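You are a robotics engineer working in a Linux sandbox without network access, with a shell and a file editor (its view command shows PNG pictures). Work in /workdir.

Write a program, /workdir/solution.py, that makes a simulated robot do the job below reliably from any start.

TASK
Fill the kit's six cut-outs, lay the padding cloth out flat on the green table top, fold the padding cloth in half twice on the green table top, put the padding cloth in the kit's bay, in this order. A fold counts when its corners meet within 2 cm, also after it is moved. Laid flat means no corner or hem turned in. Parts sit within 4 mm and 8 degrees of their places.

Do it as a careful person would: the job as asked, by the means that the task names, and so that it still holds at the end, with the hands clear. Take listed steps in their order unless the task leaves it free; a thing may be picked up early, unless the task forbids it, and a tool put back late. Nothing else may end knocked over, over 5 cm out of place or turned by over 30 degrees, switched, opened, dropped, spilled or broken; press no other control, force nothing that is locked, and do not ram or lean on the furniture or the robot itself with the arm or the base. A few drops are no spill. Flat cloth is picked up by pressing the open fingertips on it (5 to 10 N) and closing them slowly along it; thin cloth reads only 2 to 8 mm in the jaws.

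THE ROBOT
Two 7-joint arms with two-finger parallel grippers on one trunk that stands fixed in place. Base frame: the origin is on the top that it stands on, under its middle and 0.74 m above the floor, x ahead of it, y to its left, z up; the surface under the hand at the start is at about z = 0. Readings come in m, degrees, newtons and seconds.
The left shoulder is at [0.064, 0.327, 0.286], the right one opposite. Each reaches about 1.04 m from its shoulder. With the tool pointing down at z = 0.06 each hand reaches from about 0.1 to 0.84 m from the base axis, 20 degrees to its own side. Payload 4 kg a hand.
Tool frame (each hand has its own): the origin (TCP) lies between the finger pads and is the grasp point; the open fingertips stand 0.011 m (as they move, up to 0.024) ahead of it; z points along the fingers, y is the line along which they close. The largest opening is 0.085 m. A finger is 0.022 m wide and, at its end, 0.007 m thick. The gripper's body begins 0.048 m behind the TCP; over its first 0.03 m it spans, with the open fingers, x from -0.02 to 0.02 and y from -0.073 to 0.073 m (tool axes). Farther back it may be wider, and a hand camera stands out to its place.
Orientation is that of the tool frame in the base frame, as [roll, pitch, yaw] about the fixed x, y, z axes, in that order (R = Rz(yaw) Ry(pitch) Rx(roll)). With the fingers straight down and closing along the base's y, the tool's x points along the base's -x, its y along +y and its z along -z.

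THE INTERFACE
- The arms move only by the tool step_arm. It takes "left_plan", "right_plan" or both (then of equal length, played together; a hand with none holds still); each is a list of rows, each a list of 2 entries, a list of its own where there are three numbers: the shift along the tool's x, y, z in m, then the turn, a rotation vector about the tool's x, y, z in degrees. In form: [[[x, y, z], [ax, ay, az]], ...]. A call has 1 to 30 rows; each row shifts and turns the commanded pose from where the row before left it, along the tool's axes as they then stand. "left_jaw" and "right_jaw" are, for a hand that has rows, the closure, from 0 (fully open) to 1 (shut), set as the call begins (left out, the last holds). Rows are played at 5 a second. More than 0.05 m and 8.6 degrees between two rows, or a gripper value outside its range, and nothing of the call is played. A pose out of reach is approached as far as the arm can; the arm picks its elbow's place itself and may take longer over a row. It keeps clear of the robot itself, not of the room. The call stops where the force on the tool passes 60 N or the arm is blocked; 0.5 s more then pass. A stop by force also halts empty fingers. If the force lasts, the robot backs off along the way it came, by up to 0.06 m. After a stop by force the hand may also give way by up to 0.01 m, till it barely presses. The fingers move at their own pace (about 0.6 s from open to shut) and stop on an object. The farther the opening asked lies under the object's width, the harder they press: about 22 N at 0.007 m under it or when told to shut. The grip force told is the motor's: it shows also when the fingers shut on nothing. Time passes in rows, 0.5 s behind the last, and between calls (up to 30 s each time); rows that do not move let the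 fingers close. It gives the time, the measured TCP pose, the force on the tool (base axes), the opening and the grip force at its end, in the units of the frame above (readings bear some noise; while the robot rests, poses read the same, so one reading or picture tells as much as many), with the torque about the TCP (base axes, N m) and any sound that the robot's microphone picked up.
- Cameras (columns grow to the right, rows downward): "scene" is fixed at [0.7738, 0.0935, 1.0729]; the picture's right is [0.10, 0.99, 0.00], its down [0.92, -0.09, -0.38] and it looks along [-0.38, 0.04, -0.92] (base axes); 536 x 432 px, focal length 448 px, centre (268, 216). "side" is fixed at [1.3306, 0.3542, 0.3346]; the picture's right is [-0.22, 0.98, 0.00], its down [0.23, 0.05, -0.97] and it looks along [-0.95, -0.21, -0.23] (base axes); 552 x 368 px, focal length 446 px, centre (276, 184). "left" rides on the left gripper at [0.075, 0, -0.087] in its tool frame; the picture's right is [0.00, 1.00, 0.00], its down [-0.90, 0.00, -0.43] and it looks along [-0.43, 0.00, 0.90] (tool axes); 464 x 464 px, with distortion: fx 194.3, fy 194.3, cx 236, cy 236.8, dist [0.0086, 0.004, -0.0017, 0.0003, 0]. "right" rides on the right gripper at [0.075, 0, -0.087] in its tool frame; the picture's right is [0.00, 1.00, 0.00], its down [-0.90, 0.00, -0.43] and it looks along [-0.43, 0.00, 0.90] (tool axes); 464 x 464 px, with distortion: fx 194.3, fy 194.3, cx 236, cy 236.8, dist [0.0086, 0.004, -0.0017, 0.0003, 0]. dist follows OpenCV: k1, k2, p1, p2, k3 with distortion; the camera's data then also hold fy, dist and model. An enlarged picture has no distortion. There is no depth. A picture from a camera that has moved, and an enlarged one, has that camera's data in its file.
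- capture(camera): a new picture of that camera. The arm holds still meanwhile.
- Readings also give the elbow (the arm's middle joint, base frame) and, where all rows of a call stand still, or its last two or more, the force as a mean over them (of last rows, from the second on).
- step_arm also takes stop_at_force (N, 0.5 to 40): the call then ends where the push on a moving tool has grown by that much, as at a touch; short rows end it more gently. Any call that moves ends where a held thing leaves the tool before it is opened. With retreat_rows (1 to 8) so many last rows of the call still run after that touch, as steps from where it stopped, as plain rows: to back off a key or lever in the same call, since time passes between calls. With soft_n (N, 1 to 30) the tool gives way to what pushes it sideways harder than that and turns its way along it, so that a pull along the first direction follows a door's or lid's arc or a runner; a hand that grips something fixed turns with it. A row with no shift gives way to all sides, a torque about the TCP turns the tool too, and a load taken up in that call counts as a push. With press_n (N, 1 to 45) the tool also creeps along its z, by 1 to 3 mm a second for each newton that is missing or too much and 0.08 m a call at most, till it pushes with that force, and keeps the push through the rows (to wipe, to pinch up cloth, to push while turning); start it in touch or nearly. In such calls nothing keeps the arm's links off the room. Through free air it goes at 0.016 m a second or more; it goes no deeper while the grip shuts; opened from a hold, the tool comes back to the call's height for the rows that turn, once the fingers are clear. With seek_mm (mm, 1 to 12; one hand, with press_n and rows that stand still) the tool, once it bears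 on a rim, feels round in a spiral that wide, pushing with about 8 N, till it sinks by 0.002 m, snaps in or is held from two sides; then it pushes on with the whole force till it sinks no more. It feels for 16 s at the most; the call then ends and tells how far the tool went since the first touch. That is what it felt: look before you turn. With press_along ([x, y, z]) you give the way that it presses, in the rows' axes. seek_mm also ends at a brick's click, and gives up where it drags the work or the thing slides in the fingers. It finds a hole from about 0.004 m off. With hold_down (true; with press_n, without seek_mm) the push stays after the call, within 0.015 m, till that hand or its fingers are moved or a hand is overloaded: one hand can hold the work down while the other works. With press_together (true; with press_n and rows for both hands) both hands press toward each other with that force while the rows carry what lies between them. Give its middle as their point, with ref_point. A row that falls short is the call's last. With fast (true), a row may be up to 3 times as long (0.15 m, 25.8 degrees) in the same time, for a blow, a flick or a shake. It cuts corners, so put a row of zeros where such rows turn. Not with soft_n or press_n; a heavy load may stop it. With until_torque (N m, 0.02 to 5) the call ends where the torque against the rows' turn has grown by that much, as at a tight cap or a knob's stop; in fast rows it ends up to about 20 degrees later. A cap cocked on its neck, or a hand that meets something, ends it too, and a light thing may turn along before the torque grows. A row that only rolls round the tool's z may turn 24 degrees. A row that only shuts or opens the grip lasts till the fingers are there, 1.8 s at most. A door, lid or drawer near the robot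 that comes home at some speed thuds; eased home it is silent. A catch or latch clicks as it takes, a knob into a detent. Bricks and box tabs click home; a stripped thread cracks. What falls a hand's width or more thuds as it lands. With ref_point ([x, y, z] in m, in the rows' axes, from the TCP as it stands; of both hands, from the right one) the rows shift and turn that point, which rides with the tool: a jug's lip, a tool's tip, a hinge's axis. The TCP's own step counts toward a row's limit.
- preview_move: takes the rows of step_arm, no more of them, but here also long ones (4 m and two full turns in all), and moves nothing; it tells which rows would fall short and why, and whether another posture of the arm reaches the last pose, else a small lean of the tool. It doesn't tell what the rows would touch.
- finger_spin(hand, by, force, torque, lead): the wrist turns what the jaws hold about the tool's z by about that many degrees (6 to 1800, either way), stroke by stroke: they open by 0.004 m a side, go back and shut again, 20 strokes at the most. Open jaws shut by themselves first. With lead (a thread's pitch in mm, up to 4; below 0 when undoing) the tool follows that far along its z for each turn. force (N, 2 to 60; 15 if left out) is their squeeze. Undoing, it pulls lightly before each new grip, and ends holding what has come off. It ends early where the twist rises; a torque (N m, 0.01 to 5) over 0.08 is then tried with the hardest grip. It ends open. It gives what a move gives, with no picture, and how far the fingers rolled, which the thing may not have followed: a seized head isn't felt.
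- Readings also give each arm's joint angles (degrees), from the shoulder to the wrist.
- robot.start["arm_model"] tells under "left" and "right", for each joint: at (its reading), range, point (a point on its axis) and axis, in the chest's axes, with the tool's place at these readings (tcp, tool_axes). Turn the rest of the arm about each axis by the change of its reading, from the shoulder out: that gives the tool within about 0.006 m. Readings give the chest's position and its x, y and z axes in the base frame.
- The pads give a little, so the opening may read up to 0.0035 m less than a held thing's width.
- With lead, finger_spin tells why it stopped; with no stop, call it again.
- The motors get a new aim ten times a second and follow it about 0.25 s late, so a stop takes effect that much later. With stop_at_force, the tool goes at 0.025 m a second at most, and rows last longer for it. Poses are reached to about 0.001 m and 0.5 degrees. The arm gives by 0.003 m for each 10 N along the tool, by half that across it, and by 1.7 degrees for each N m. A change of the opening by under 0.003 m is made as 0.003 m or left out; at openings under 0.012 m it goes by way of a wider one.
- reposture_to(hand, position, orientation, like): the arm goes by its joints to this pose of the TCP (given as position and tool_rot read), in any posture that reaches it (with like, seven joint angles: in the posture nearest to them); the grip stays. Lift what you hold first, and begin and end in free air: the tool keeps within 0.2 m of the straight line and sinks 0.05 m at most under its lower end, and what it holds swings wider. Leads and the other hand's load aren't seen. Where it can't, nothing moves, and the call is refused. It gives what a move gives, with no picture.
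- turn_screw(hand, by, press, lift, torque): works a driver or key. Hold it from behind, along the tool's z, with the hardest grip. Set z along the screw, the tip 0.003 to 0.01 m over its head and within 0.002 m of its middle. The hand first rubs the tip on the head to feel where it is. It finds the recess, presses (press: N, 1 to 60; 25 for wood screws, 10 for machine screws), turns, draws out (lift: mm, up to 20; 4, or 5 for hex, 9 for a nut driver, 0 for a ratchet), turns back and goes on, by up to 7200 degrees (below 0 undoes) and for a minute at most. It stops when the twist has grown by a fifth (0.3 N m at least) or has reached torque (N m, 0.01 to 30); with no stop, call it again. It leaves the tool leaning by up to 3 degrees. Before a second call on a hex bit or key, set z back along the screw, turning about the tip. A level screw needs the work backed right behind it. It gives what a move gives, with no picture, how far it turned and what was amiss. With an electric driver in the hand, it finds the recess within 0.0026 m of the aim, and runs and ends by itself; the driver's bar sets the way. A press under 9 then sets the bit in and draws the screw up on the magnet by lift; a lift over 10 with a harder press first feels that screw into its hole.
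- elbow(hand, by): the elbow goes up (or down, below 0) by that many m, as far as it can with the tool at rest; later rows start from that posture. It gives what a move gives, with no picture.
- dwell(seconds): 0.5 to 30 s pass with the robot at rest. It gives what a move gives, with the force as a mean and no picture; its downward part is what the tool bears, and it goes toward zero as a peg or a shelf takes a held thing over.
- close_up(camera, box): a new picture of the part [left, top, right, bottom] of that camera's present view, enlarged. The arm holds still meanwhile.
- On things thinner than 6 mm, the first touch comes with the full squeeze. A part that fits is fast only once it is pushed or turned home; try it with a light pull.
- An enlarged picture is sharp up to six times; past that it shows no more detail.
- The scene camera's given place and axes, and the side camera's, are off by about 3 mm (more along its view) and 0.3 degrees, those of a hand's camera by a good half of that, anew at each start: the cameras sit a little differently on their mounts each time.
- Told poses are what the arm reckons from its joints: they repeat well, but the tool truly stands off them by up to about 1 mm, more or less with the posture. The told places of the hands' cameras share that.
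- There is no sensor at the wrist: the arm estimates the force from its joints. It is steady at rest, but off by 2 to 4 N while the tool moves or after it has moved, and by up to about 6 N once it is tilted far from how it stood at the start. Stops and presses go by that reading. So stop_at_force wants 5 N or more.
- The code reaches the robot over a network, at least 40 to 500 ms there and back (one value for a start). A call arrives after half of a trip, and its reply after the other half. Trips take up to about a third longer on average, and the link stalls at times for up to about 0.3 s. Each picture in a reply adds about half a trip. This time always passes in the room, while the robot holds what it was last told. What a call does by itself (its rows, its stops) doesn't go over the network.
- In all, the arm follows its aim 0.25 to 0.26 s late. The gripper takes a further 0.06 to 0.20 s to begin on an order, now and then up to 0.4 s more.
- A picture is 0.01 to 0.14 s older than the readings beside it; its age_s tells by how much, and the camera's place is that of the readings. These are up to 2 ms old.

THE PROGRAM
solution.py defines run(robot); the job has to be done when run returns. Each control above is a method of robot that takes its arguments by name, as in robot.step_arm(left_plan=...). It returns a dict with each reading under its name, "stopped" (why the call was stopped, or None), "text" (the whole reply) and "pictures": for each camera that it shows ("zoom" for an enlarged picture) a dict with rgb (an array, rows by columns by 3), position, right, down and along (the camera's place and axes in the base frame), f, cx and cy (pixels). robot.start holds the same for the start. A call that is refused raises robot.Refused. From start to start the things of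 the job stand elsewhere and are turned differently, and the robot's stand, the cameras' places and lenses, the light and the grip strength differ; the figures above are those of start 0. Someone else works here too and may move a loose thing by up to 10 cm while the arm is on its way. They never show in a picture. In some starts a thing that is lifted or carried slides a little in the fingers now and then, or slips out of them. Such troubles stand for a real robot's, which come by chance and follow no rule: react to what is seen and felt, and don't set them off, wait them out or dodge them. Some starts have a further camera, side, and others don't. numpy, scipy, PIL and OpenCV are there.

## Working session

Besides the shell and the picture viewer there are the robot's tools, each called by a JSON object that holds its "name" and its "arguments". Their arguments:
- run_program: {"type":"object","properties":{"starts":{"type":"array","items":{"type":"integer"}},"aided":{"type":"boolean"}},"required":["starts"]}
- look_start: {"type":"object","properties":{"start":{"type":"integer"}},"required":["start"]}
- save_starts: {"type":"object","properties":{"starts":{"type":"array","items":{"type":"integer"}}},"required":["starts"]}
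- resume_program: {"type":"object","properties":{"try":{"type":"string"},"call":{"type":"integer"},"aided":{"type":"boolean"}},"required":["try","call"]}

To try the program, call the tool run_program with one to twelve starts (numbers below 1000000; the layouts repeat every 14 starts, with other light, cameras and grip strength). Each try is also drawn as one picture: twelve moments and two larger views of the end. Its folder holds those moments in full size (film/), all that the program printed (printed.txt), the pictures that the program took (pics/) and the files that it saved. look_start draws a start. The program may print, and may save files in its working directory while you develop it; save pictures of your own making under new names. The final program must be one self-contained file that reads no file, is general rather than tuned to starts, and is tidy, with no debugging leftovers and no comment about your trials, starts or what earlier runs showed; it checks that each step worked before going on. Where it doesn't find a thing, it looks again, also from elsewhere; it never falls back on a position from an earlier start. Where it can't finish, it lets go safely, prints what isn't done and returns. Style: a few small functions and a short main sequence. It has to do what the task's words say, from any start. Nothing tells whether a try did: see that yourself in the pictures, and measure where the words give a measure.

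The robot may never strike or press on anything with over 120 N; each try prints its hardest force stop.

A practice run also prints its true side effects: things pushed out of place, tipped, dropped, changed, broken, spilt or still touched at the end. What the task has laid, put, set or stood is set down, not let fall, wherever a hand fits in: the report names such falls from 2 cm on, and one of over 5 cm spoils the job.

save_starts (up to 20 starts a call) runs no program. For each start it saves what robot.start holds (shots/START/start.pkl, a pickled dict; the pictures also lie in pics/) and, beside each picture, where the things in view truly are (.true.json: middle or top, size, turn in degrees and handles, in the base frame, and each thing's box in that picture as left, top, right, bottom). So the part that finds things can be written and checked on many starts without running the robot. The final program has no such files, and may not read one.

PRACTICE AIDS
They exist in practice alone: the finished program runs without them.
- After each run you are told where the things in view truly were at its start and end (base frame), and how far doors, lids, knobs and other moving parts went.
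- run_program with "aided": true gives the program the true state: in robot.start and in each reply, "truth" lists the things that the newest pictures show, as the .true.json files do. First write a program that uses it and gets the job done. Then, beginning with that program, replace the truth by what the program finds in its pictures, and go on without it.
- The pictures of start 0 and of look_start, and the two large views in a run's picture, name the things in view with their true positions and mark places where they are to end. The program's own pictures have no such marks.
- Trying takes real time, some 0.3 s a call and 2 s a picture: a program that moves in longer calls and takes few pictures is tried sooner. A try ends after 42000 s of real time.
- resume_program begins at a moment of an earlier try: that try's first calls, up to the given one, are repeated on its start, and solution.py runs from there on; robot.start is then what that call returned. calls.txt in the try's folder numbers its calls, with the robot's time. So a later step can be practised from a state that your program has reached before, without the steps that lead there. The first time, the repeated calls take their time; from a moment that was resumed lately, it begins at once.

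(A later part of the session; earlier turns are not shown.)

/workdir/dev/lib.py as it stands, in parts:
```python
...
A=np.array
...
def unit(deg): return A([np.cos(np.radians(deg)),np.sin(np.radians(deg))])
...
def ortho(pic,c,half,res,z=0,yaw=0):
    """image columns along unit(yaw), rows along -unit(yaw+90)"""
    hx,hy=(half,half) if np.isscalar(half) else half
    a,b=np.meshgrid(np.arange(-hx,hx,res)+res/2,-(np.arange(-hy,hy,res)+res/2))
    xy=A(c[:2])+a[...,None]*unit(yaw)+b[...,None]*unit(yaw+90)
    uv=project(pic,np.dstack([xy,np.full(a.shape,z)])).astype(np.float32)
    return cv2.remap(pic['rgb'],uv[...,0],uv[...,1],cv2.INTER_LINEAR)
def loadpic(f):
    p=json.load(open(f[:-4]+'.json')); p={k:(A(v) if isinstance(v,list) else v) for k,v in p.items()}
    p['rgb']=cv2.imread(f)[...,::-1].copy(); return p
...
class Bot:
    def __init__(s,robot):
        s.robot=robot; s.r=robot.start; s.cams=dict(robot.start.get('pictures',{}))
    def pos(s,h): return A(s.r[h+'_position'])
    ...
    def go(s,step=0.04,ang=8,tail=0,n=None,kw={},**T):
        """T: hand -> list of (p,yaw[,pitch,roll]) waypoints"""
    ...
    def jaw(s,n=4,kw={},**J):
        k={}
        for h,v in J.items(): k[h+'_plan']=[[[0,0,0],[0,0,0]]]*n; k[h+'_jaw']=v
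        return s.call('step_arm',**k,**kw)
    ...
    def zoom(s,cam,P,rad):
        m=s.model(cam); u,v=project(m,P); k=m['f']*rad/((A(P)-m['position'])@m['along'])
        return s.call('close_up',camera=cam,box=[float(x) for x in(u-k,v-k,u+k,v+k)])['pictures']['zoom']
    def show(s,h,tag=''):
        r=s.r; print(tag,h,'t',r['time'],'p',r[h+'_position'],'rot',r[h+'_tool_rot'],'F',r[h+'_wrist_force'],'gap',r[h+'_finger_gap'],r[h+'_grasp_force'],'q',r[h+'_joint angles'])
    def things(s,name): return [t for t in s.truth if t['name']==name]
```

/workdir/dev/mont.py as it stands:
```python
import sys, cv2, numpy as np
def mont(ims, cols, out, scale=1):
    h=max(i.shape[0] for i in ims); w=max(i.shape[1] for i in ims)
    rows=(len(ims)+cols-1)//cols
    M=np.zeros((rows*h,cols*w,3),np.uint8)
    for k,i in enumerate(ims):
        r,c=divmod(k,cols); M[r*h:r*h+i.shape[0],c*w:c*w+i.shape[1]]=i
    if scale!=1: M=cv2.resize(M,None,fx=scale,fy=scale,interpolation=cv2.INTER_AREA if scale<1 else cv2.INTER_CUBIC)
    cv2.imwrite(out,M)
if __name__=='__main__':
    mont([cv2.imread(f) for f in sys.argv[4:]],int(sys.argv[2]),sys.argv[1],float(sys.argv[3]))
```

```bash
cd /workdir; grep -v stopped runs/004_start0/printed.txt | head -20 | cut -c1-200; cat > dev/t1.py <<'E'
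import sys; sys.path.insert(0,'/workdir/dev')
from lib import *
from mont import mont
fs=sorted(glob.glob('runs/004_start0/pics/*zoom.png'))
P=[loadpic(f) for f in fs]
T=A([0.594,0.311])+unit(-45)*0.11
ims=[ortho(p,T,0.13,0.0005,0.024,45) for p in P[:4]]
ims+=[ortho(p,[0.424,0.202],0.04,0.00016,0.018,-72) for p in P[4:7]]
ims+=[ortho(P[7],[0.487,0.149],0.04,0.00016,0.035,-156),ortho(P[8],[0.497,-0.009],0.04,0.00016,0.025,-156)]
mont([i[...,::-1] for i in ims],3,'dev/m1.png')
E
python3 dev/t1.py
```

```text
 left t 6.7 p [0.7014, 0.2324, 0.1094] rot [180.0, 0.0, -180.0] F [-1.0, 1.2, 0.7] gap 0.0852 0.0 q [165.0, -72.5, 104.8, 53.6, 67.2, 89.0, 143.9]
 left t 9.8 p [0.6933, 0.2538, 0.1105] rot [179.8, 0.1, -135.2] F [-1.0, -0.6, 0.4] gap 0.0852 0.0 q [162.5, -69.3, 110.3, 57.1, 61.8, 85.5, 100.4]
 left t 14.1 p [0.6497, 0.2544, 0.1109] rot [179.9, -0.2, -44.6] F [-0.5, -0.1, 0.6] gap 0.0852 0.1 q [160.8, -59.5, 123.9, 70.3, 48.0, 73.5, 9.4]
 left t 18.4 p [0.6512, 0.2123, 0.1091] rot [179.9, 0.1, 44.9] F [-0.5, 0.0, 0.3] gap 0.0852 0.0 q [170.8, -55.2, 139.6, 67.8, 34.7, 68.6, -75.7]
pre left t 37.5 p [0.5602, 0.0799, 0.0402] rot [-179.8, 0.0, -134.8] F [-1.9, -0.7, 0.6] gap 0.0852 0.0 q [171.2, -79.0, 96.8, 82.8, 78.2, 84.6, 61.9]
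touch left t 42.2 p [0.5601, 0.0796, 0.0104] rot [-179.9, -0.1, -134.8] F [-1.2, -1.0, 1.3] gap 0.0852 0.3 q [171.3, -81.4, 98.7, 83.4, 80.3, 82.4, 61.4]
still left t 43.7 p [0.5602, 0.0796, 0.0105] rot [-179.9, 0.0, -134.8] F [-1.1, -1.0, 1.1] gap 0.0852 0.1 q [171.3, -81.4, 98.7, 83.4, 80.4, 82.3, 61.4]
up left t 45.4 p [0.5604, 0.0805, 0.0399] rot [-179.9, -0.1, -135.3] F [0.0, -0.2, 0.2] gap 0.0852 0.1 q [171.2, -78.9, 97.1, 82.8, 78.0, 84.4, 62.5]
pre left t 47.1 p [0.5593, 0.0797, 0.0394] rot [179.9, 0.2, -134.9] F [-0.2, 0.0, -0.6] gap 0.0428 0.1 q [171.5, -78.8, 97.3, 82.7, 78.0, 84.6, 62.0]
touch left t 50.4 p [0.5599, 0.0792, 0.0218] rot [179.9, 0.1, -134.9] F [-1.0, 1.3, 2.6] gap 0.0428 0.1 q [171.6, -80.2, 98.4, 83.0, 79.3, 83.2, 61.7]
still left t 51.9 p [0.56, 0.0791, 0.0218] rot [179.9, 0.2, -134.9] F [-0.9, 0.9, 2.1] gap 0.0428 0.0 q [171.6, -80.2, 98.4, 83.0, 79.3, 83.2, 61.7]
up left t 53.6 p [0.5593, 0.0804, 0.0401] rot [-179.8, -0.2, -134.9] F [0.5, -0.5, 0.9] gap 0.0428 0.1 q [171.0, -78.7, 97.1, 83.0, 77.8, 84.2, 62.2]
pre left t 55.2 p [0.56, 0.0803, 0.04] rot [179.9, 0.2, -135.4] F [0.5, -0.3, 0.6] gap 0.0 15.0 q [171.4, -78.7, 97.3, 82.6, 77.8, 84.5, 62.7]
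touch left t 58.5 p [0.5605, 0.0803, 0.0235] rot [179.8, 0.1, -134.9] F [-0.9, 0.3, 1.0] gap 0.0 14.7 q [171.5, -80.0, 98.4, 82.9, 79.0, 83.2, 61.9]
still left t 60.0 p [0.5606, 0.0801, 0.0236] rot [179.9, 0.2, -134.9] F [-0.8, -0.2, 0.5] gap 0.0 15.2 q [171.5, -80.0, 98.4, 82.9, 79.0, 83.2, 61.9]
up left t 61.7 p [0.5603, 0.0805, 0.04] rot [-179.9, -0.2, -134.9] F [-0.2, 1.2, 0.4] gap 0.0 15.3 q [171.1, -78.7, 97.3, 82.9, 77.6, 84.0, 62.3]
pre left t 69.6 p [0.6719, 0.2338, 0.0598] rot [-179.7, 0.0, -44.6] F [-0.2, -0.8, 0.9] gap 0.0 15.2 q [161.0, -74.2, 106.4, 66.1, 69.0, 82.1, 1.3]
touch left t 72.5 p [0.6724, 0.2334, 0.0473] rot [-179.8, 0.0, -44.6] F [-0.9, 0.0, 2.0] gap 0.0 15.2 q [161.0, -75.1, 106.9, 66.3, 69.6, 81.1, 1.0]
still left t 73.9 p [0.6723, 0.2334, 0.0473] rot [-179.7, 0.0, -45.1] F [-0.7, 0.4, 0.5] gap 0.0 15.2 q [161.0, -75.2, 106.8, 66.4, 69.7, 81.1, 1.5]
pre left t 78.2 p [0.6477, 0.2577, 0.0591] rot [179.9, -0.1, -44.7] F [-0.6, 0.9, 0.3] gap 0.0 15.5 q [155.9, -73.0, 105.7, 73.6, 68.8, 80.4, -0.6]
```

View /workdir/dev/m1.png

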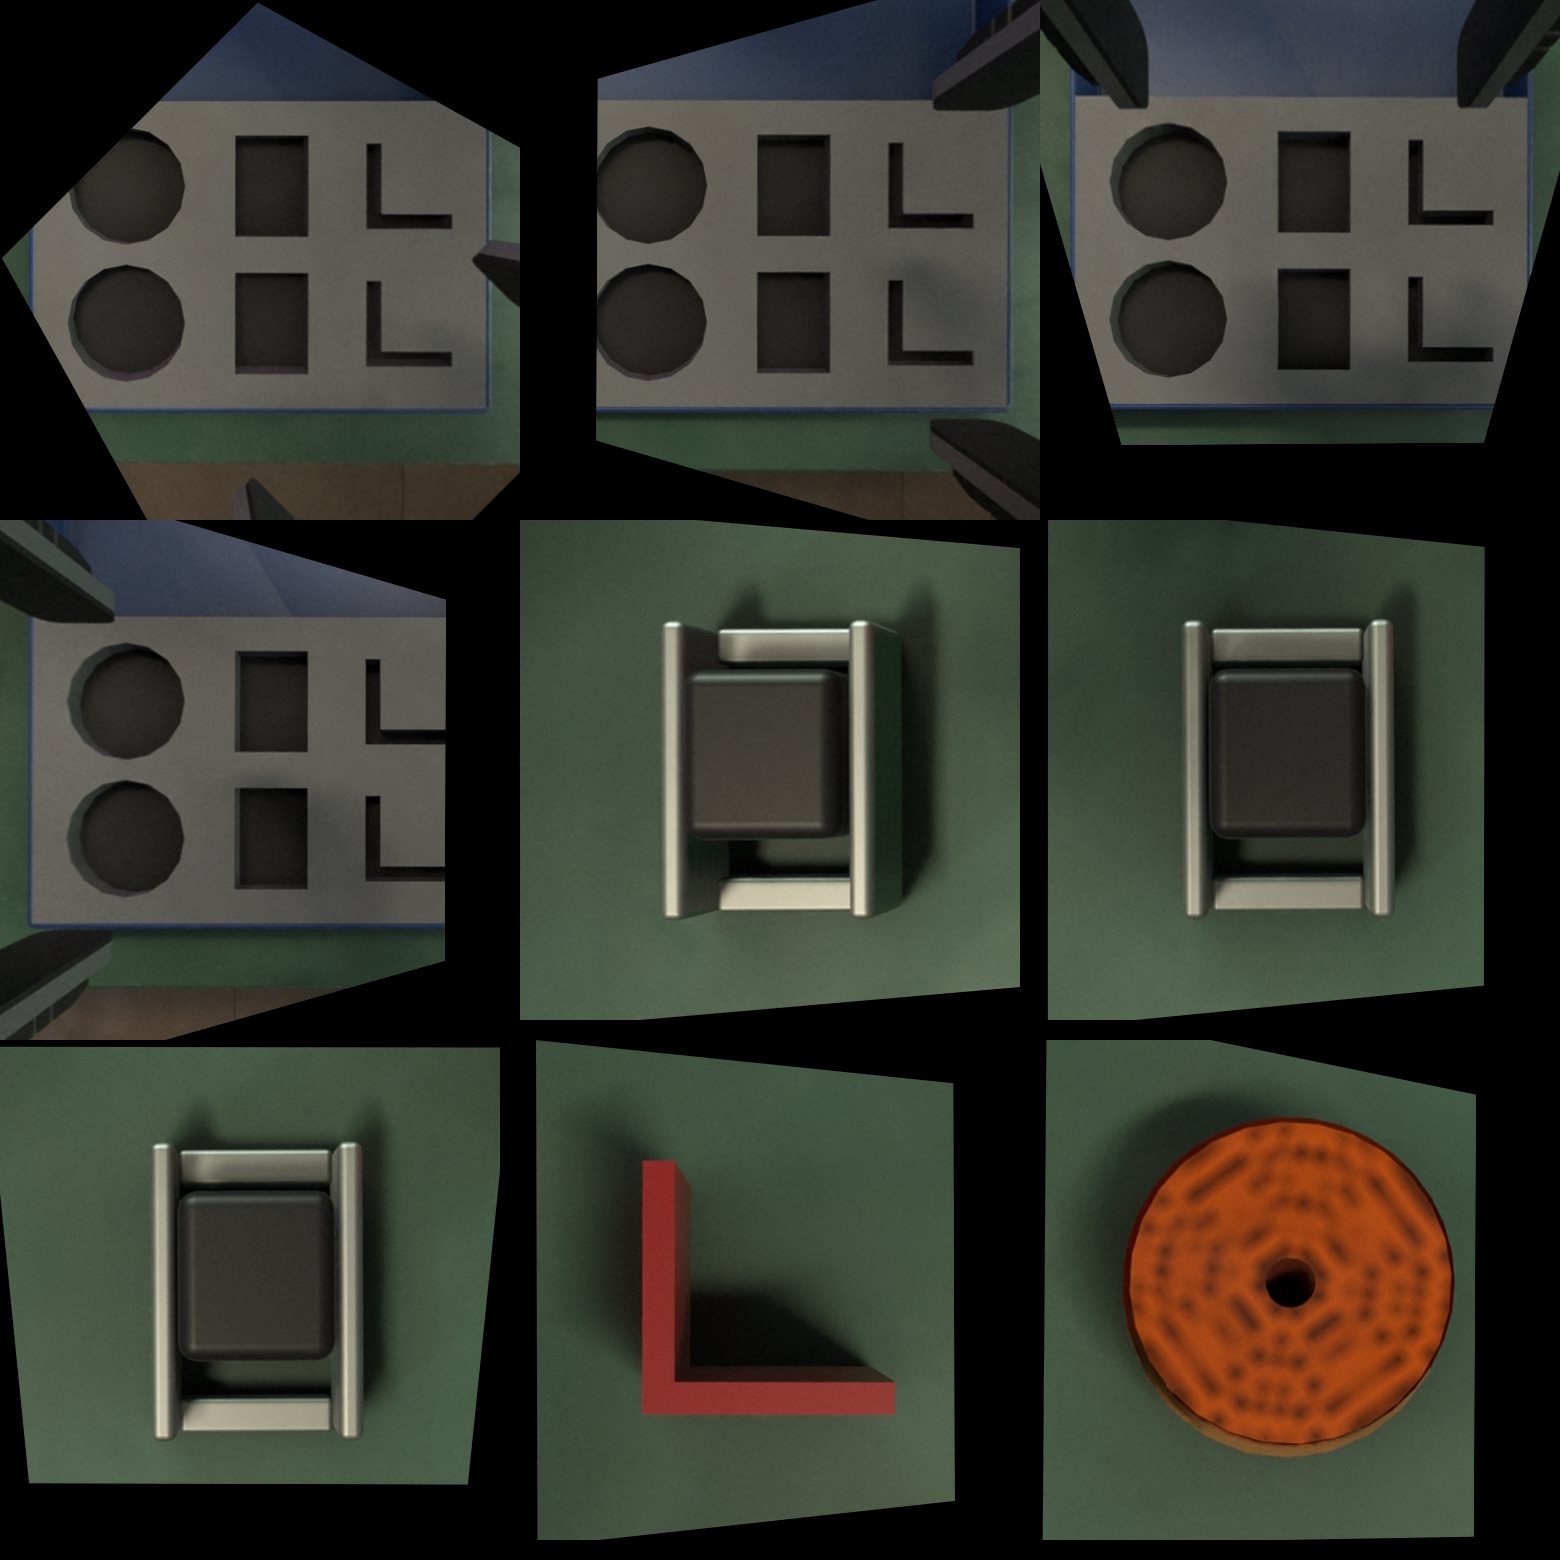

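```bash
cd /workdir; cat > dev/t2.py <<'E'
import sys; sys.path.insert(0,'/workdir/dev')
from lib import *
fs=sorted(glob.glob('runs/004_start0/pics/*zoom.png'))
P=[loadpic(f) for f in fs]
T=A([0.594,0.311])+unit(-45)*0.11
for p in P[:4]:
    g=ortho(p,T,0.13,0.00025,0.024,45).astype(float).mean(2)
    g=cv2.GaussianBlur(g,(0,0),1)
    m=(g<0.72*cv2.GaussianBlur(cv2.dilate(g,np.ones((261,261))),(0,0),30))
    m=(g<np.median(g[400:700,400:460])*0.75).astype(np.uint8)
    n,l,st,c=cv2.connectedComponentsWithStats(m)
    for s in sorted(st[1:].tolist()):
        if 100<s[2]<260 and 100<s[3]<260:
            print('u %.1f..%.1f (%.1f) v %.1f..%.1f (%.1f)  size %.1f %.1f'%(s[0]/4-130,(s[0]+s[2])/4-130,(s[0]+s[2]/2)/4-130,20-s[1]/4,20-(s[1]+s[3])/4,20-(s[1]+s[3]/2)/4,s[2]/4,s[3]/4))
    print()
E
python3 dev/t2.py
cat > dev/aided_parts.py <<'E'
from lib import *
def wrap(a): return (a+180)%360-180
def parts(b):
    tr=b.things('kit tray')[0]; ty=tr['yaw']; tc=A(tr['centre'][:2])
    th={n:b.things(n) for n in('lashing coil','small cam buckle','edge guard')}
    b.go(right=([0.4,-0.4,0.3],-60),left=([0.45,0.15,0.3],45))
    for n,u,w,zt in(('lashing coil',-0.0663,0.055,0.009),('small cam buckle',0.0065,0.034,0.008),('edge guard',0.075,0.005,0.014)):
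        for t,v in zip(th[n],(-0.0715,-0.140)):
            c=A(t['centre'][:2]); y=t['yaw']; s=tc+u*unit(ty)+v*unit(ty+90)
            if n=='lashing coil': y=ty
            off=A([-0.0175,0.005]) if n=='edge guard' else A([0,0])
            g=c+off[0]*unit(y)+off[1]*unit(y+90); s=s+off[0]*unit(ty)+off[1]*unit(ty+90)
            opts=[(wrap(y+k-130)+130,wrap(ty+k-130)+130) for k in(90,270)]
            y0,y1=min(opts,key=lambda o:max(abs(o[0]-130),abs(o[1]-130)))
            tip=0.0235 if w<0.01 else 0.0228 if w<0.04 else 0.02
            op=1-min(w+0.024,0.085)/0.085
            b.go(left=[([*g,0.1],y0),([*g,0.07],y0)],tail=2,kw=dict(left_jaw=op))
            b.go(left=([*g,zt+tip],y0),step=0.015,tail=1)
            b.jaw(left=1); b.show('left','grip')
            b.go(left=[([*g,0.09],y0),([*s,0.09],y1),([*s,zt+tip+0.03],y1)],tail=2)
            b.go(left=([*s,zt+tip+0.029],y1),tail=2)
            b.zoom('left',[*s,0.035],0.045)
            b.go(left=([*s,zt+tip+0.015],y1),step=0.003,kw=dict(stop_at_force=7)); b.show('left','in')
            b.jaw(left=1-(w+0.012)/0.085)
            b.go(left=([*s,0.11],y1))
    b.go(left=([0.5,0.25,0.3],45))
E
cat > solution.py <<'E'
import sys; sys.path.insert(0,'/workdir/dev')
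from lib import *
from aided_parts import parts
def run(robot):
    b=Bot(robot)
    parts(b)
E
```

```text
u -96.0..-37.5 (-66.8) v -112.2..-170.8 (-141.5)  size 58.5 58.5
u -12.8..24.5 (5.9) v -116.2..-167.5 (-141.9)  size 37.2 51.2
u -12.5..24.5 (6.0) v -47.5..-98.8 (-73.1)  size 37.0 51.2
u 52.8..96.5 (74.6) v -51.5..-95.0 (-73.2)  size 43.8 43.5
u 52.8..96.8 (74.8) v -120.2..-164.0 (-142.1)  size 44.0 43.8

u -11.8..25.5 (6.9) v -115.8..-166.8 (-141.2)  size 37.2 51.0
u -11.5..25.5 (7.0) v -47.0..-98.2 (-72.6)  size 37.0 51.2
u 53.5..97.5 (75.5) v -112.5..-163.8 (-138.1)  size 44.0 51.2
u 53.8..97.2 (75.5) v -51.0..-94.8 (-72.9)  size 43.5 43.8

u -130.0..-75.5 (-102.8) v 20.0..-34.5 (-7.2)  size 54.5 54.5
u -95.0..-36.5 (-65.8) v -41.5..-100.0 (-70.8)  size 58.5 58.5
u -95.0..-36.2 (-65.6) v -110.2..-168.8 (-139.5)  size 58.8 58.5
u -11.2..25.5 (7.1) v -45.5..-96.5 (-71.0)  size 36.8 51.0
u 54.0..97.0 (75.5) v -49.8..-92.8 (-71.2)  size 43.0 43.0

u -96.2..-37.8 (-67.0) v -110.0..-168.5 (-139.2)  size 58.5 58.5
u -96.0..-37.8 (-66.9) v -41.2..-99.8 (-70.5)  size 58.2 58.5
u -12.8..24.5 (5.9) v -113.5..-165.0 (-139.2)  size 37.2 51.5
u -12.5..24.2 (5.9) v -45.2..-96.2 (-70.8)  size 36.8 51.0
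```

{"name": "run_program", "arguments": {"starts": [0], "aided": true}}

```text
start 0: the program crashed; ended at 0 s after 0 calls; force stops 0; side effects: none; picture: runs/005_start0/film.png
truly, at the start (base frame, m): lashing coil middle [0.396, -0.081, 0.013], turned -134.0 degrees; small cam buckle middle [0.424, 0.202, 0.01], turned -72.0 degrees; edge guard middle [0.487, 0.149, 0.018], turned -156.0 degrees; lashing coil middle [0.497, -0.009, 0.013], turned 40.0 degrees; small cam buckle middle [0.368, 0.095, 0.01], turned 47.0 degrees; edge guard middle [0.283, 0.094, 0.018], turned -145.0 degrees; padding cloth middle [0.198, -0.143, 0.019], its own corners [[0.172, -0.244, 0.007], [0.242, -0.173, 0.002], [0.282, -0.114, 0.001], [0.143, -0.093, 0.002]], 21% lying open; green table top top [0.276, 0.163, 0.0], turned 45.0 degrees; kit's bay top [0.54, 0.365, 0.004], turned 45.0 degrees; leaflet middle [0.362, 0.521, 0.133], turned 42.0 degrees; kit tray middle [0.594, 0.311, 0.012], turned 45.0 degrees
truly, at the end (base frame, m): lashing coil middle [0.396, -0.081, 0.013], turned -134.0 degrees; small cam buckle middle [0.424, 0.202, 0.01], turned -72.0 degrees; edge guard middle [0.487, 0.149, 0.018], turned -156.0 degrees; lashing coil middle [0.497, -0.009, 0.013], turned 40.0 degrees; small cam buckle middle [0.368, 0.095, 0.01], turned 47.0 degrees; edge guard middle [0.283, 0.094, 0.018], turned -145.0 degrees; padding cloth middle [0.198, -0.143, 0.019], its own corners [[0.172, -0.244, 0.007], [0.242, -0.173, 0.002], [0.282, -0.114, 0.001], [0.143, -0.093, 0.002]], 21% lying open; green table top top [0.276, 0.163, 0.0], turned 45.0 degrees; kit's bay top [0.54, 0.365, 0.004], turned 45.0 degrees; leaflet middle [0.362,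 0.521, 0.133], turned 42.0 degrees; kit tray middle [0.594, 0.311, 0.012], turned 45.0 degrees
Traceback (most recent call last):
  File "solution.py", line 6, in run
    parts(b)
    ~~~~~^^^
  File "/workdir/dev/aided_parts.py", line 4, in parts
    tr=b.things('kit tray')[0]; ty=tr['yaw']; tc=A(tr['centre'][:2])
       ~~~~~~~~^^^^^^^^^^^^
  File "/workdir/dev/lib.py", line 83, in things
    def things(s,name): return [t for t in s.truth if t['name']==name]
                                           ^^^^^^^
AttributeError: 'Bot' object has no attribute 'truth'
```

```bash
cd /workdir; sed -i "s/s.robot=robot; s.r=robot.start;/s.robot=robot; s.r=robot.start; s.truth=robot.start.get('truth');/" dev/lib.py; sed -i 's/(-0.0715,-0.140)/(-0.0718,-0.1405)/' dev/aided_parts.py
```

```text
(no output)
```

{"name": "run_program", "arguments": {"starts": [0], "aided": true}}

```text
start 0: the program ran to its end; ended at 120 s after 56 calls; force stops 0; side effects: none; picture: runs/006_start0/film.png
truly, at the start (base frame, m): lashing coil middle [0.396, -0.081, 0.013], turned -134.0 degrees; small cam buckle middle [0.424, 0.202, 0.01], turned -72.0 degrees; edge guard middle [0.487, 0.149, 0.018], turned -156.0 degrees; lashing coil middle [0.497, -0.009, 0.013], turned 40.0 degrees; small cam buckle middle [0.368, 0.095, 0.01], turned 47.0 degrees; edge guard middle [0.283, 0.094, 0.018], turned -145.0 degrees; padding cloth middle [0.198, -0.143, 0.019], its own corners [[0.172, -0.244, 0.007], [0.242, -0.173, 0.002], [0.282, -0.114, 0.001], [0.143, -0.093, 0.002]], 21% lying open; green table top top [0.276, 0.163, 0.0], turned 45.0 degrees; kit's bay top [0.54, 0.365, 0.004], turned 45.0 degrees; leaflet middle [0.362, 0.521, 0.133], turned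 42.0 degrees; kit tray middle [0.594, 0.311, 0.012], turned 45.0 degrees
truly, at the end (base frame, m): lashing coil middle [0.396, -0.081, 0.013], turned -134.0 degrees; small cam buckle middle [0.65, 0.265, 0.026], turned 46.0 degrees; edge guard middle [0.698, 0.312, 0.034], turned 45.0 degrees; lashing coil middle [0.497, -0.009, 0.013], turned 40.0 degrees; small cam buckle middle [0.699, 0.216, 0.026], turned 45.0 degrees; edge guard middle [0.283, 0.094, 0.018], turned -145.0 degrees; padding cloth middle [0.198, -0.143, 0.019], its own corners [[0.172, -0.244, 0.007], [0.242, -0.173, 0.002], [0.282, -0.114, 0.001], [0.143, -0.093, 0.002]], 21% lying open; green table top top [0.276, 0.163, 0.0], turned 45.0 degrees; kit's bay top [0.54, 0.365, 0.004], turned 45.0 degrees; kit tray middle [0.594, 0.311, 0.012], turned 45.0 degrees; leaflet middle [0.362, 0.521, 0.133], turned 42.0 degrees
grip left t 8.9 p [0.4245, 0.0302, 0.1964] rot [-179.7, -0.7, -87.7] F [0.6, -1.0, 0.3] gap 0.0 16.4 q [175.2, -57.9, 91.0, 93.3, 58.2, 86.7, 0.2]
in left t 15.4 p [0.5978, 0.2129, 0.0443] rot [-179.8, -0.2, -45.0] F [0.0, -0.1, 0.6] gap 0.0 16.5 q [157.4, -71.1, 107.5, 85.0, 69.1, 75.1, -11.7]
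grip left t 24.9 p [0.5187, 0.0398, 0.0972] rot [179.6, -0.4, -44.6] F [0.2, 0.2, 1.0] gap 0.0 17.0 q [175.3, -77.6, 87.8, 84.7, 77.8, 92.8, -36.1]
in left t 30.9 p [0.6465, 0.1644, 0.0441] rot [179.9, 0.0, -45.1] F [0.4, 0.1, 0.7] gap 0.0 16.5 q [165.7, -79.5, 98.2, 69.3, 77.2, 86.2, -8.7]
grip left t 42.8 p [0.4242, 0.2015, 0.0312] rot [-179.9, 0.0, -161.9] F [-0.7, 0.2, -0.1] gap 0.0341 21.9 q [152.1, -85.2, 85.8, 119.5, 83.8, 91.3, 70.0]
   stopped: stopped in row 3 (left hand): the force on the tool changed by as much as was asked; the commanded pose now lies on the row's line, as far along as the tool got
in left t 51.3 p [0.6505, 0.2647, 0.0597] rot [180.0, -0.1, -45.1] F [-0.6, -0.2, 0.5] gap 0.0341 22.1 q [154.5, -78.8, 95.6, 73.2, 77.6, 87.9, -1.8]
grip left t 61.6 p [0.3687, 0.0955, 0.0308] rot [179.9, 0.1, -42.9] F [-0.5, -0.3, 0.0] gap 0.0341 21.2 q [170.0, -71.9, 98.9, 119.1, 77.9, 73.8, -63.0]
in left t 69.2 p [0.6986, 0.2159, 0.0467] rot [179.8, 0.0, -45.3] F [-1.6, -0.1, 2.5] gap 0.0341 22.1 q [165.1, -80.6, 98.6, 56.9, 77.2, 88.0, 4.2]
grip left t 82.1 p [0.5052, 0.1512, 0.038] rot [180.0, -0.1, 113.9] F [-0.4, -0.8, 1.5] gap 0.0048 19.0 q [170.4, -53.1, 131.8, 100.3, 50.2, 51.0, -175.4]
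   stopped: stopped in row 5 (left hand): the force on the tool changed by as much as was asked; the commanded pose now lies on the row's line, as far along as the tool got
in left t 92.1 p [0.6825, 0.3038, 0.062] rot [179.9, 0.0, -44.9] F [-0.5, -0.5, -0.2] gap 0.0048 19.4 q [154.5, -75.8, 103.2, 64.6, 71.4, 84.6, 8.3]
grip left t 103.5 p [0.3467, 0.1263, 0.1008] rot [-179.3, 0.2, 104.6] F [0.4, 0.4, 0.3] gap 0.0 18.2 q [175.2, -33.3, 129.4, 122.1, 38.0, 42.1, -175.5]
in left t 112.2 p [0.7305, 0.2551, 0.0524] rot [-179.8, -0.3, -45.0] F [-0.5, 0.1, 1.1] gap 0.0 18.1 q [165.0, -81.3, 97.9, 47.9, 78.4, 89.7, 12.7]
```

```bash
cd /workdir; cut -c1-190 runs/006_start0/printed.txt; tail -2 runs/006_start0/calls.txt;  cd runs/006_start0/pics; python3 ../../../dev/mont.py /workdir/dev/m1.png 3 1 *zoom.png
```

```text
grip left t 8.9 p [0.4245, 0.0302, 0.1964] rot [-179.7, -0.7, -87.7] F [0.6, -1.0, 0.3] gap 0.0 16.4 q [175.2, -57.9, 91.0, 93.3, 58.2, 86.7, 0.2]
in left t 15.4 p [0.5978, 0.2129, 0.0443] rot [-179.8, -0.2, -45.0] F [0.0, -0.1, 0.6] gap 0.0 16.5 q [157.4, -71.1, 107.5, 85.0, 69.1, 75.1, -11.7]
grip left t 24.9 p [0.5187, 0.0398, 0.0972] rot [179.6, -0.4, -44.6] F [0.2, 0.2, 1.0] gap 0.0 17.0 q [175.3, -77.6, 87.8, 84.7, 77.8, 92.8, -36.1]
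in left t 30.9 p [0.6465, 0.1644, 0.0441] rot [179.9, 0.0, -45.1] F [0.4, 0.1, 0.7] gap 0.0 16.5 q [165.7, -79.5, 98.2, 69.3, 77.2, 86.2, -8.7]
grip left t 42.8 p [0.4242, 0.2015, 0.0312] rot [-179.9, 0.0, -161.9] F [-0.7, 0.2, -0.1] gap 0.0341 21.9 q [152.1, -85.2, 85.8, 119.5, 83.8, 91.3, 70.0]
   stopped: stopped in row 3 (left hand): the force on the tool changed by as much as was asked; the commanded pose now lies on the row's line, as far along as the tool got
in left t 51.3 p [0.6505, 0.2647, 0.0597] rot [180.0, -0.1, -45.1] F [-0.6, -0.2, 0.5] gap 0.0341 22.1 q [154.5, -78.8, 95.6, 73.2, 77.6, 87.9, -1.8]
grip left t 61.6 p [0.3687, 0.0955, 0.0308] rot [179.9, 0.1, -42.9] F [-0.5, -0.3, 0.0] gap 0.0341 21.2 q [170.0, -71.9, 98.9, 119.1, 77.9, 73.8, -63.0]
in left t 69.2 p [0.6986, 0.2159, 0.0467] rot [179.8, 0.0, -45.3] F [-1.6, -0.1, 2.5] gap 0.0341 22.1 q [165.1, -80.6, 98.6, 56.9, 77.2, 88.0, 4.2]
grip left t 82.1 p [0.5052, 0.1512, 0.038] rot [180.0, -0.1, 113.9] F [-0.4, -0.8, 1.5] gap 0.0048 19.0 q [170.4, -53.1, 131.8, 100.3, 50.2, 51.0, -175.4]
   stopped: stopped in row 5 (left hand): the force on the tool changed by as much as was asked; the commanded pose now lies on the row's line, as far along as the tool got
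in left t 92.1 p [0.6825, 0.3038, 0.062] rot [179.9, 0.0, -44.9] F [-0.5, -0.5, -0.2] gap 0.0048 19.4 q [154.5, -75.8, 103.2, 64.6, 71.4, 84.6, 8.3]
grip left t 103.5 p [0.3467, 0.1263, 0.1008] rot [-179.3, 0.2, 104.6] F [0.4, 0.4, 0.3] gap 0.0 18.2 q [175.2, -33.3, 129.4, 122.1, 38.0, 42.1, -175.5]
in left t 112.2 p [0.7305, 0.2551, 0.0524] rot [-179.8, -0.3, -45.0] F [-0.5, 0.1, 1.1] gap 0.0 18.1 q [165.0, -81.3, 97.9, 47.9, 78.4, 89.7, 12.7]
55 116.4 s step_arm
56 119.8 s step_arm
```

View /workdir/dev/m1.png

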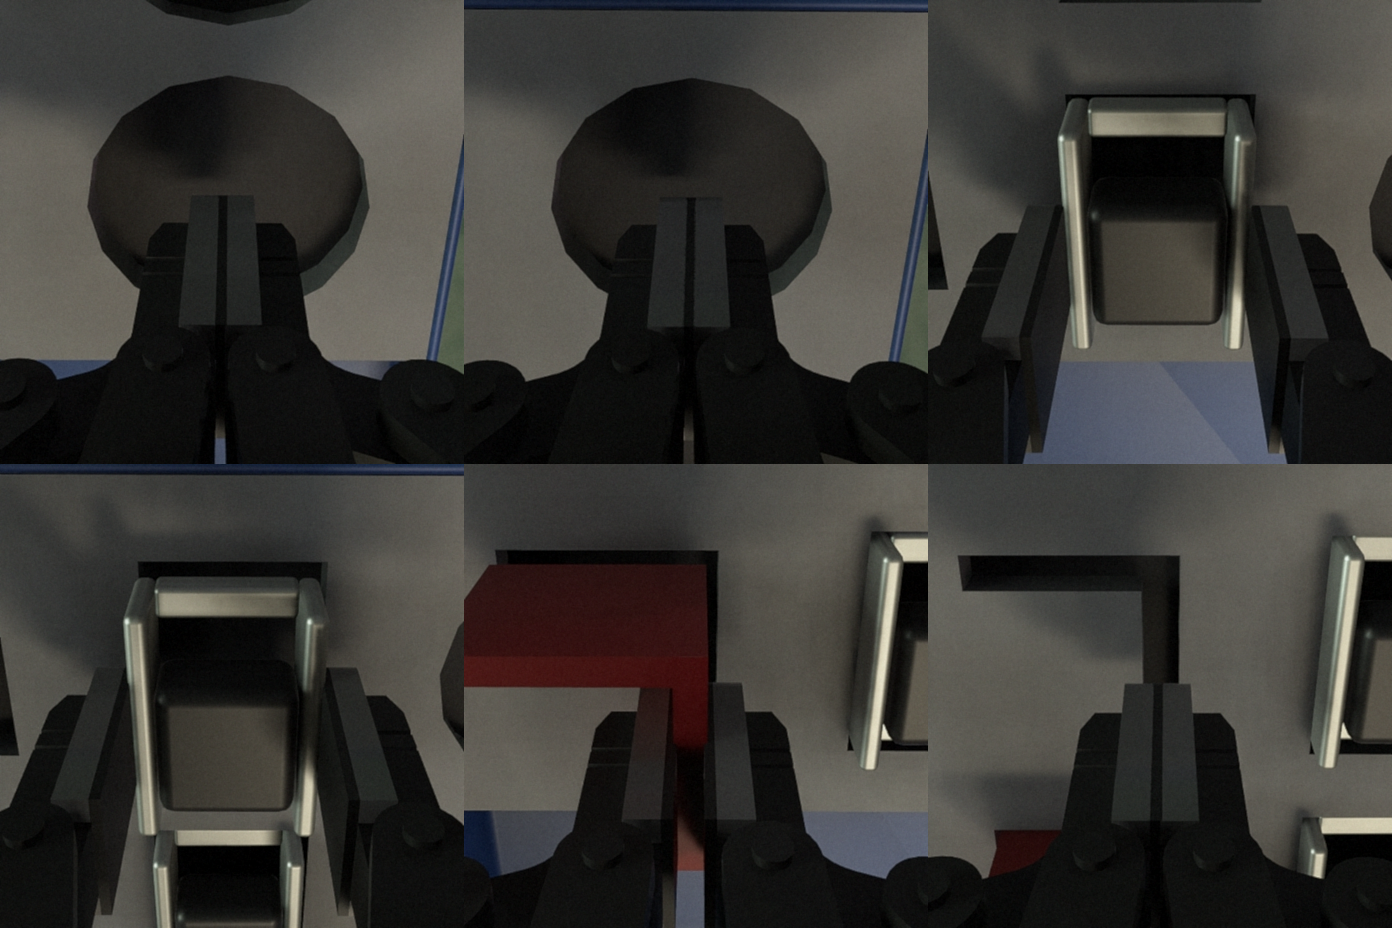

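{"name": "save_starts", "arguments": {"starts": [14,15,16,17,18,19,20,21,22,23,24,25,26,27,1001,2002,30003,400004,500005,999999]}}

```text
shots/14: start.pkl, pics/000_scene.true.json, pics/000_right.true.json, pics/000_left.true.json, pics/000_side.true.json
shots/15: start.pkl, pics/000_scene.true.json, pics/000_right.true.json, pics/000_left.true.json, pics/000_side.true.json
shots/16: start.pkl, pics/000_scene.true.json, pics/000_right.true.json, pics/000_left.true.json, pics/000_side.true.json
shots/17: start.pkl, pics/000_scene.true.json, pics/000_right.true.json, pics/000_left.true.json, pics/000_side.true.json
shots/18: start.pkl, pics/000_scene.true.json, pics/000_right.true.json, pics/000_left.true.json, pics/000_side.true.json
shots/19: start.pkl, pics/000_scene.true.json, pics/000_right.true.json, pics/000_left.true.json, pics/000_side.true.json
shots/20: start.pkl, pics/000_scene.true.json, pics/000_right.true.json, pics/000_left.true.json, pics/000_side.true.json
shots/21: start.pkl, pics/000_scene.true.json, pics/000_right.true.json, pics/000_left.true.json, pics/000_side.true.json
shots/22: start.pkl, pics/000_scene.true.json, pics/000_right.true.json, pics/000_left.true.json, pics/000_side.true.json
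shots/23: start.pkl, pics/000_scene.true.json, pics/000_right.true.json, pics/000_left.true.json, pics/000_side.true.json
shots/24: start.pkl, pics/000_scene.true.json, pics/000_right.true.json, pics/000_left.true.json, pics/000_side.true.json
shots/25: start.pkl, pics/000_scene.true.json, pics/000_right.true.json, pics/000_left.true.json, pics/000_side.true.json
shots/26: start.pkl, pics/000_scene.true.json, pics/000_right.true.json, pics/000_left.true.json, pics/000_side.true.json
shots/27: start.pkl, pics/000_scene.true.json, pics/000_right.true.json, pics/000_left.true.json, pics/000_side.true.json
shots/1001: start.pkl, pics/000_scene.true.json, pics/000_right.true.json, pics/000_left.true.json, pics/000_side.true.json
shots/2002: start.pkl, pics/000_scene.true.json, pics/000_right.true.json, pics/000_left.true.json, pics/000_side.true.json
shots/30003: start.pkl, pics/000_scene.true.json, pics/000_right.true.json, pics/000_left.true.json, pics/000_side.true.json
shots/400004: start.pkl, pics/000_scene.true.json, pics/000_right.true.json, pics/000_left.true.json, pics/000_side.true.json
shots/500005: start.pkl, pics/000_scene.true.json, pics/000_right.true.json, pics/000_left.true.json, pics/000_side.true.json
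shots/999999: start.pkl, pics/000_scene.true.json, pics/000_right.true.json, pics/000_left.true.json, pics/000_side.true.json
```

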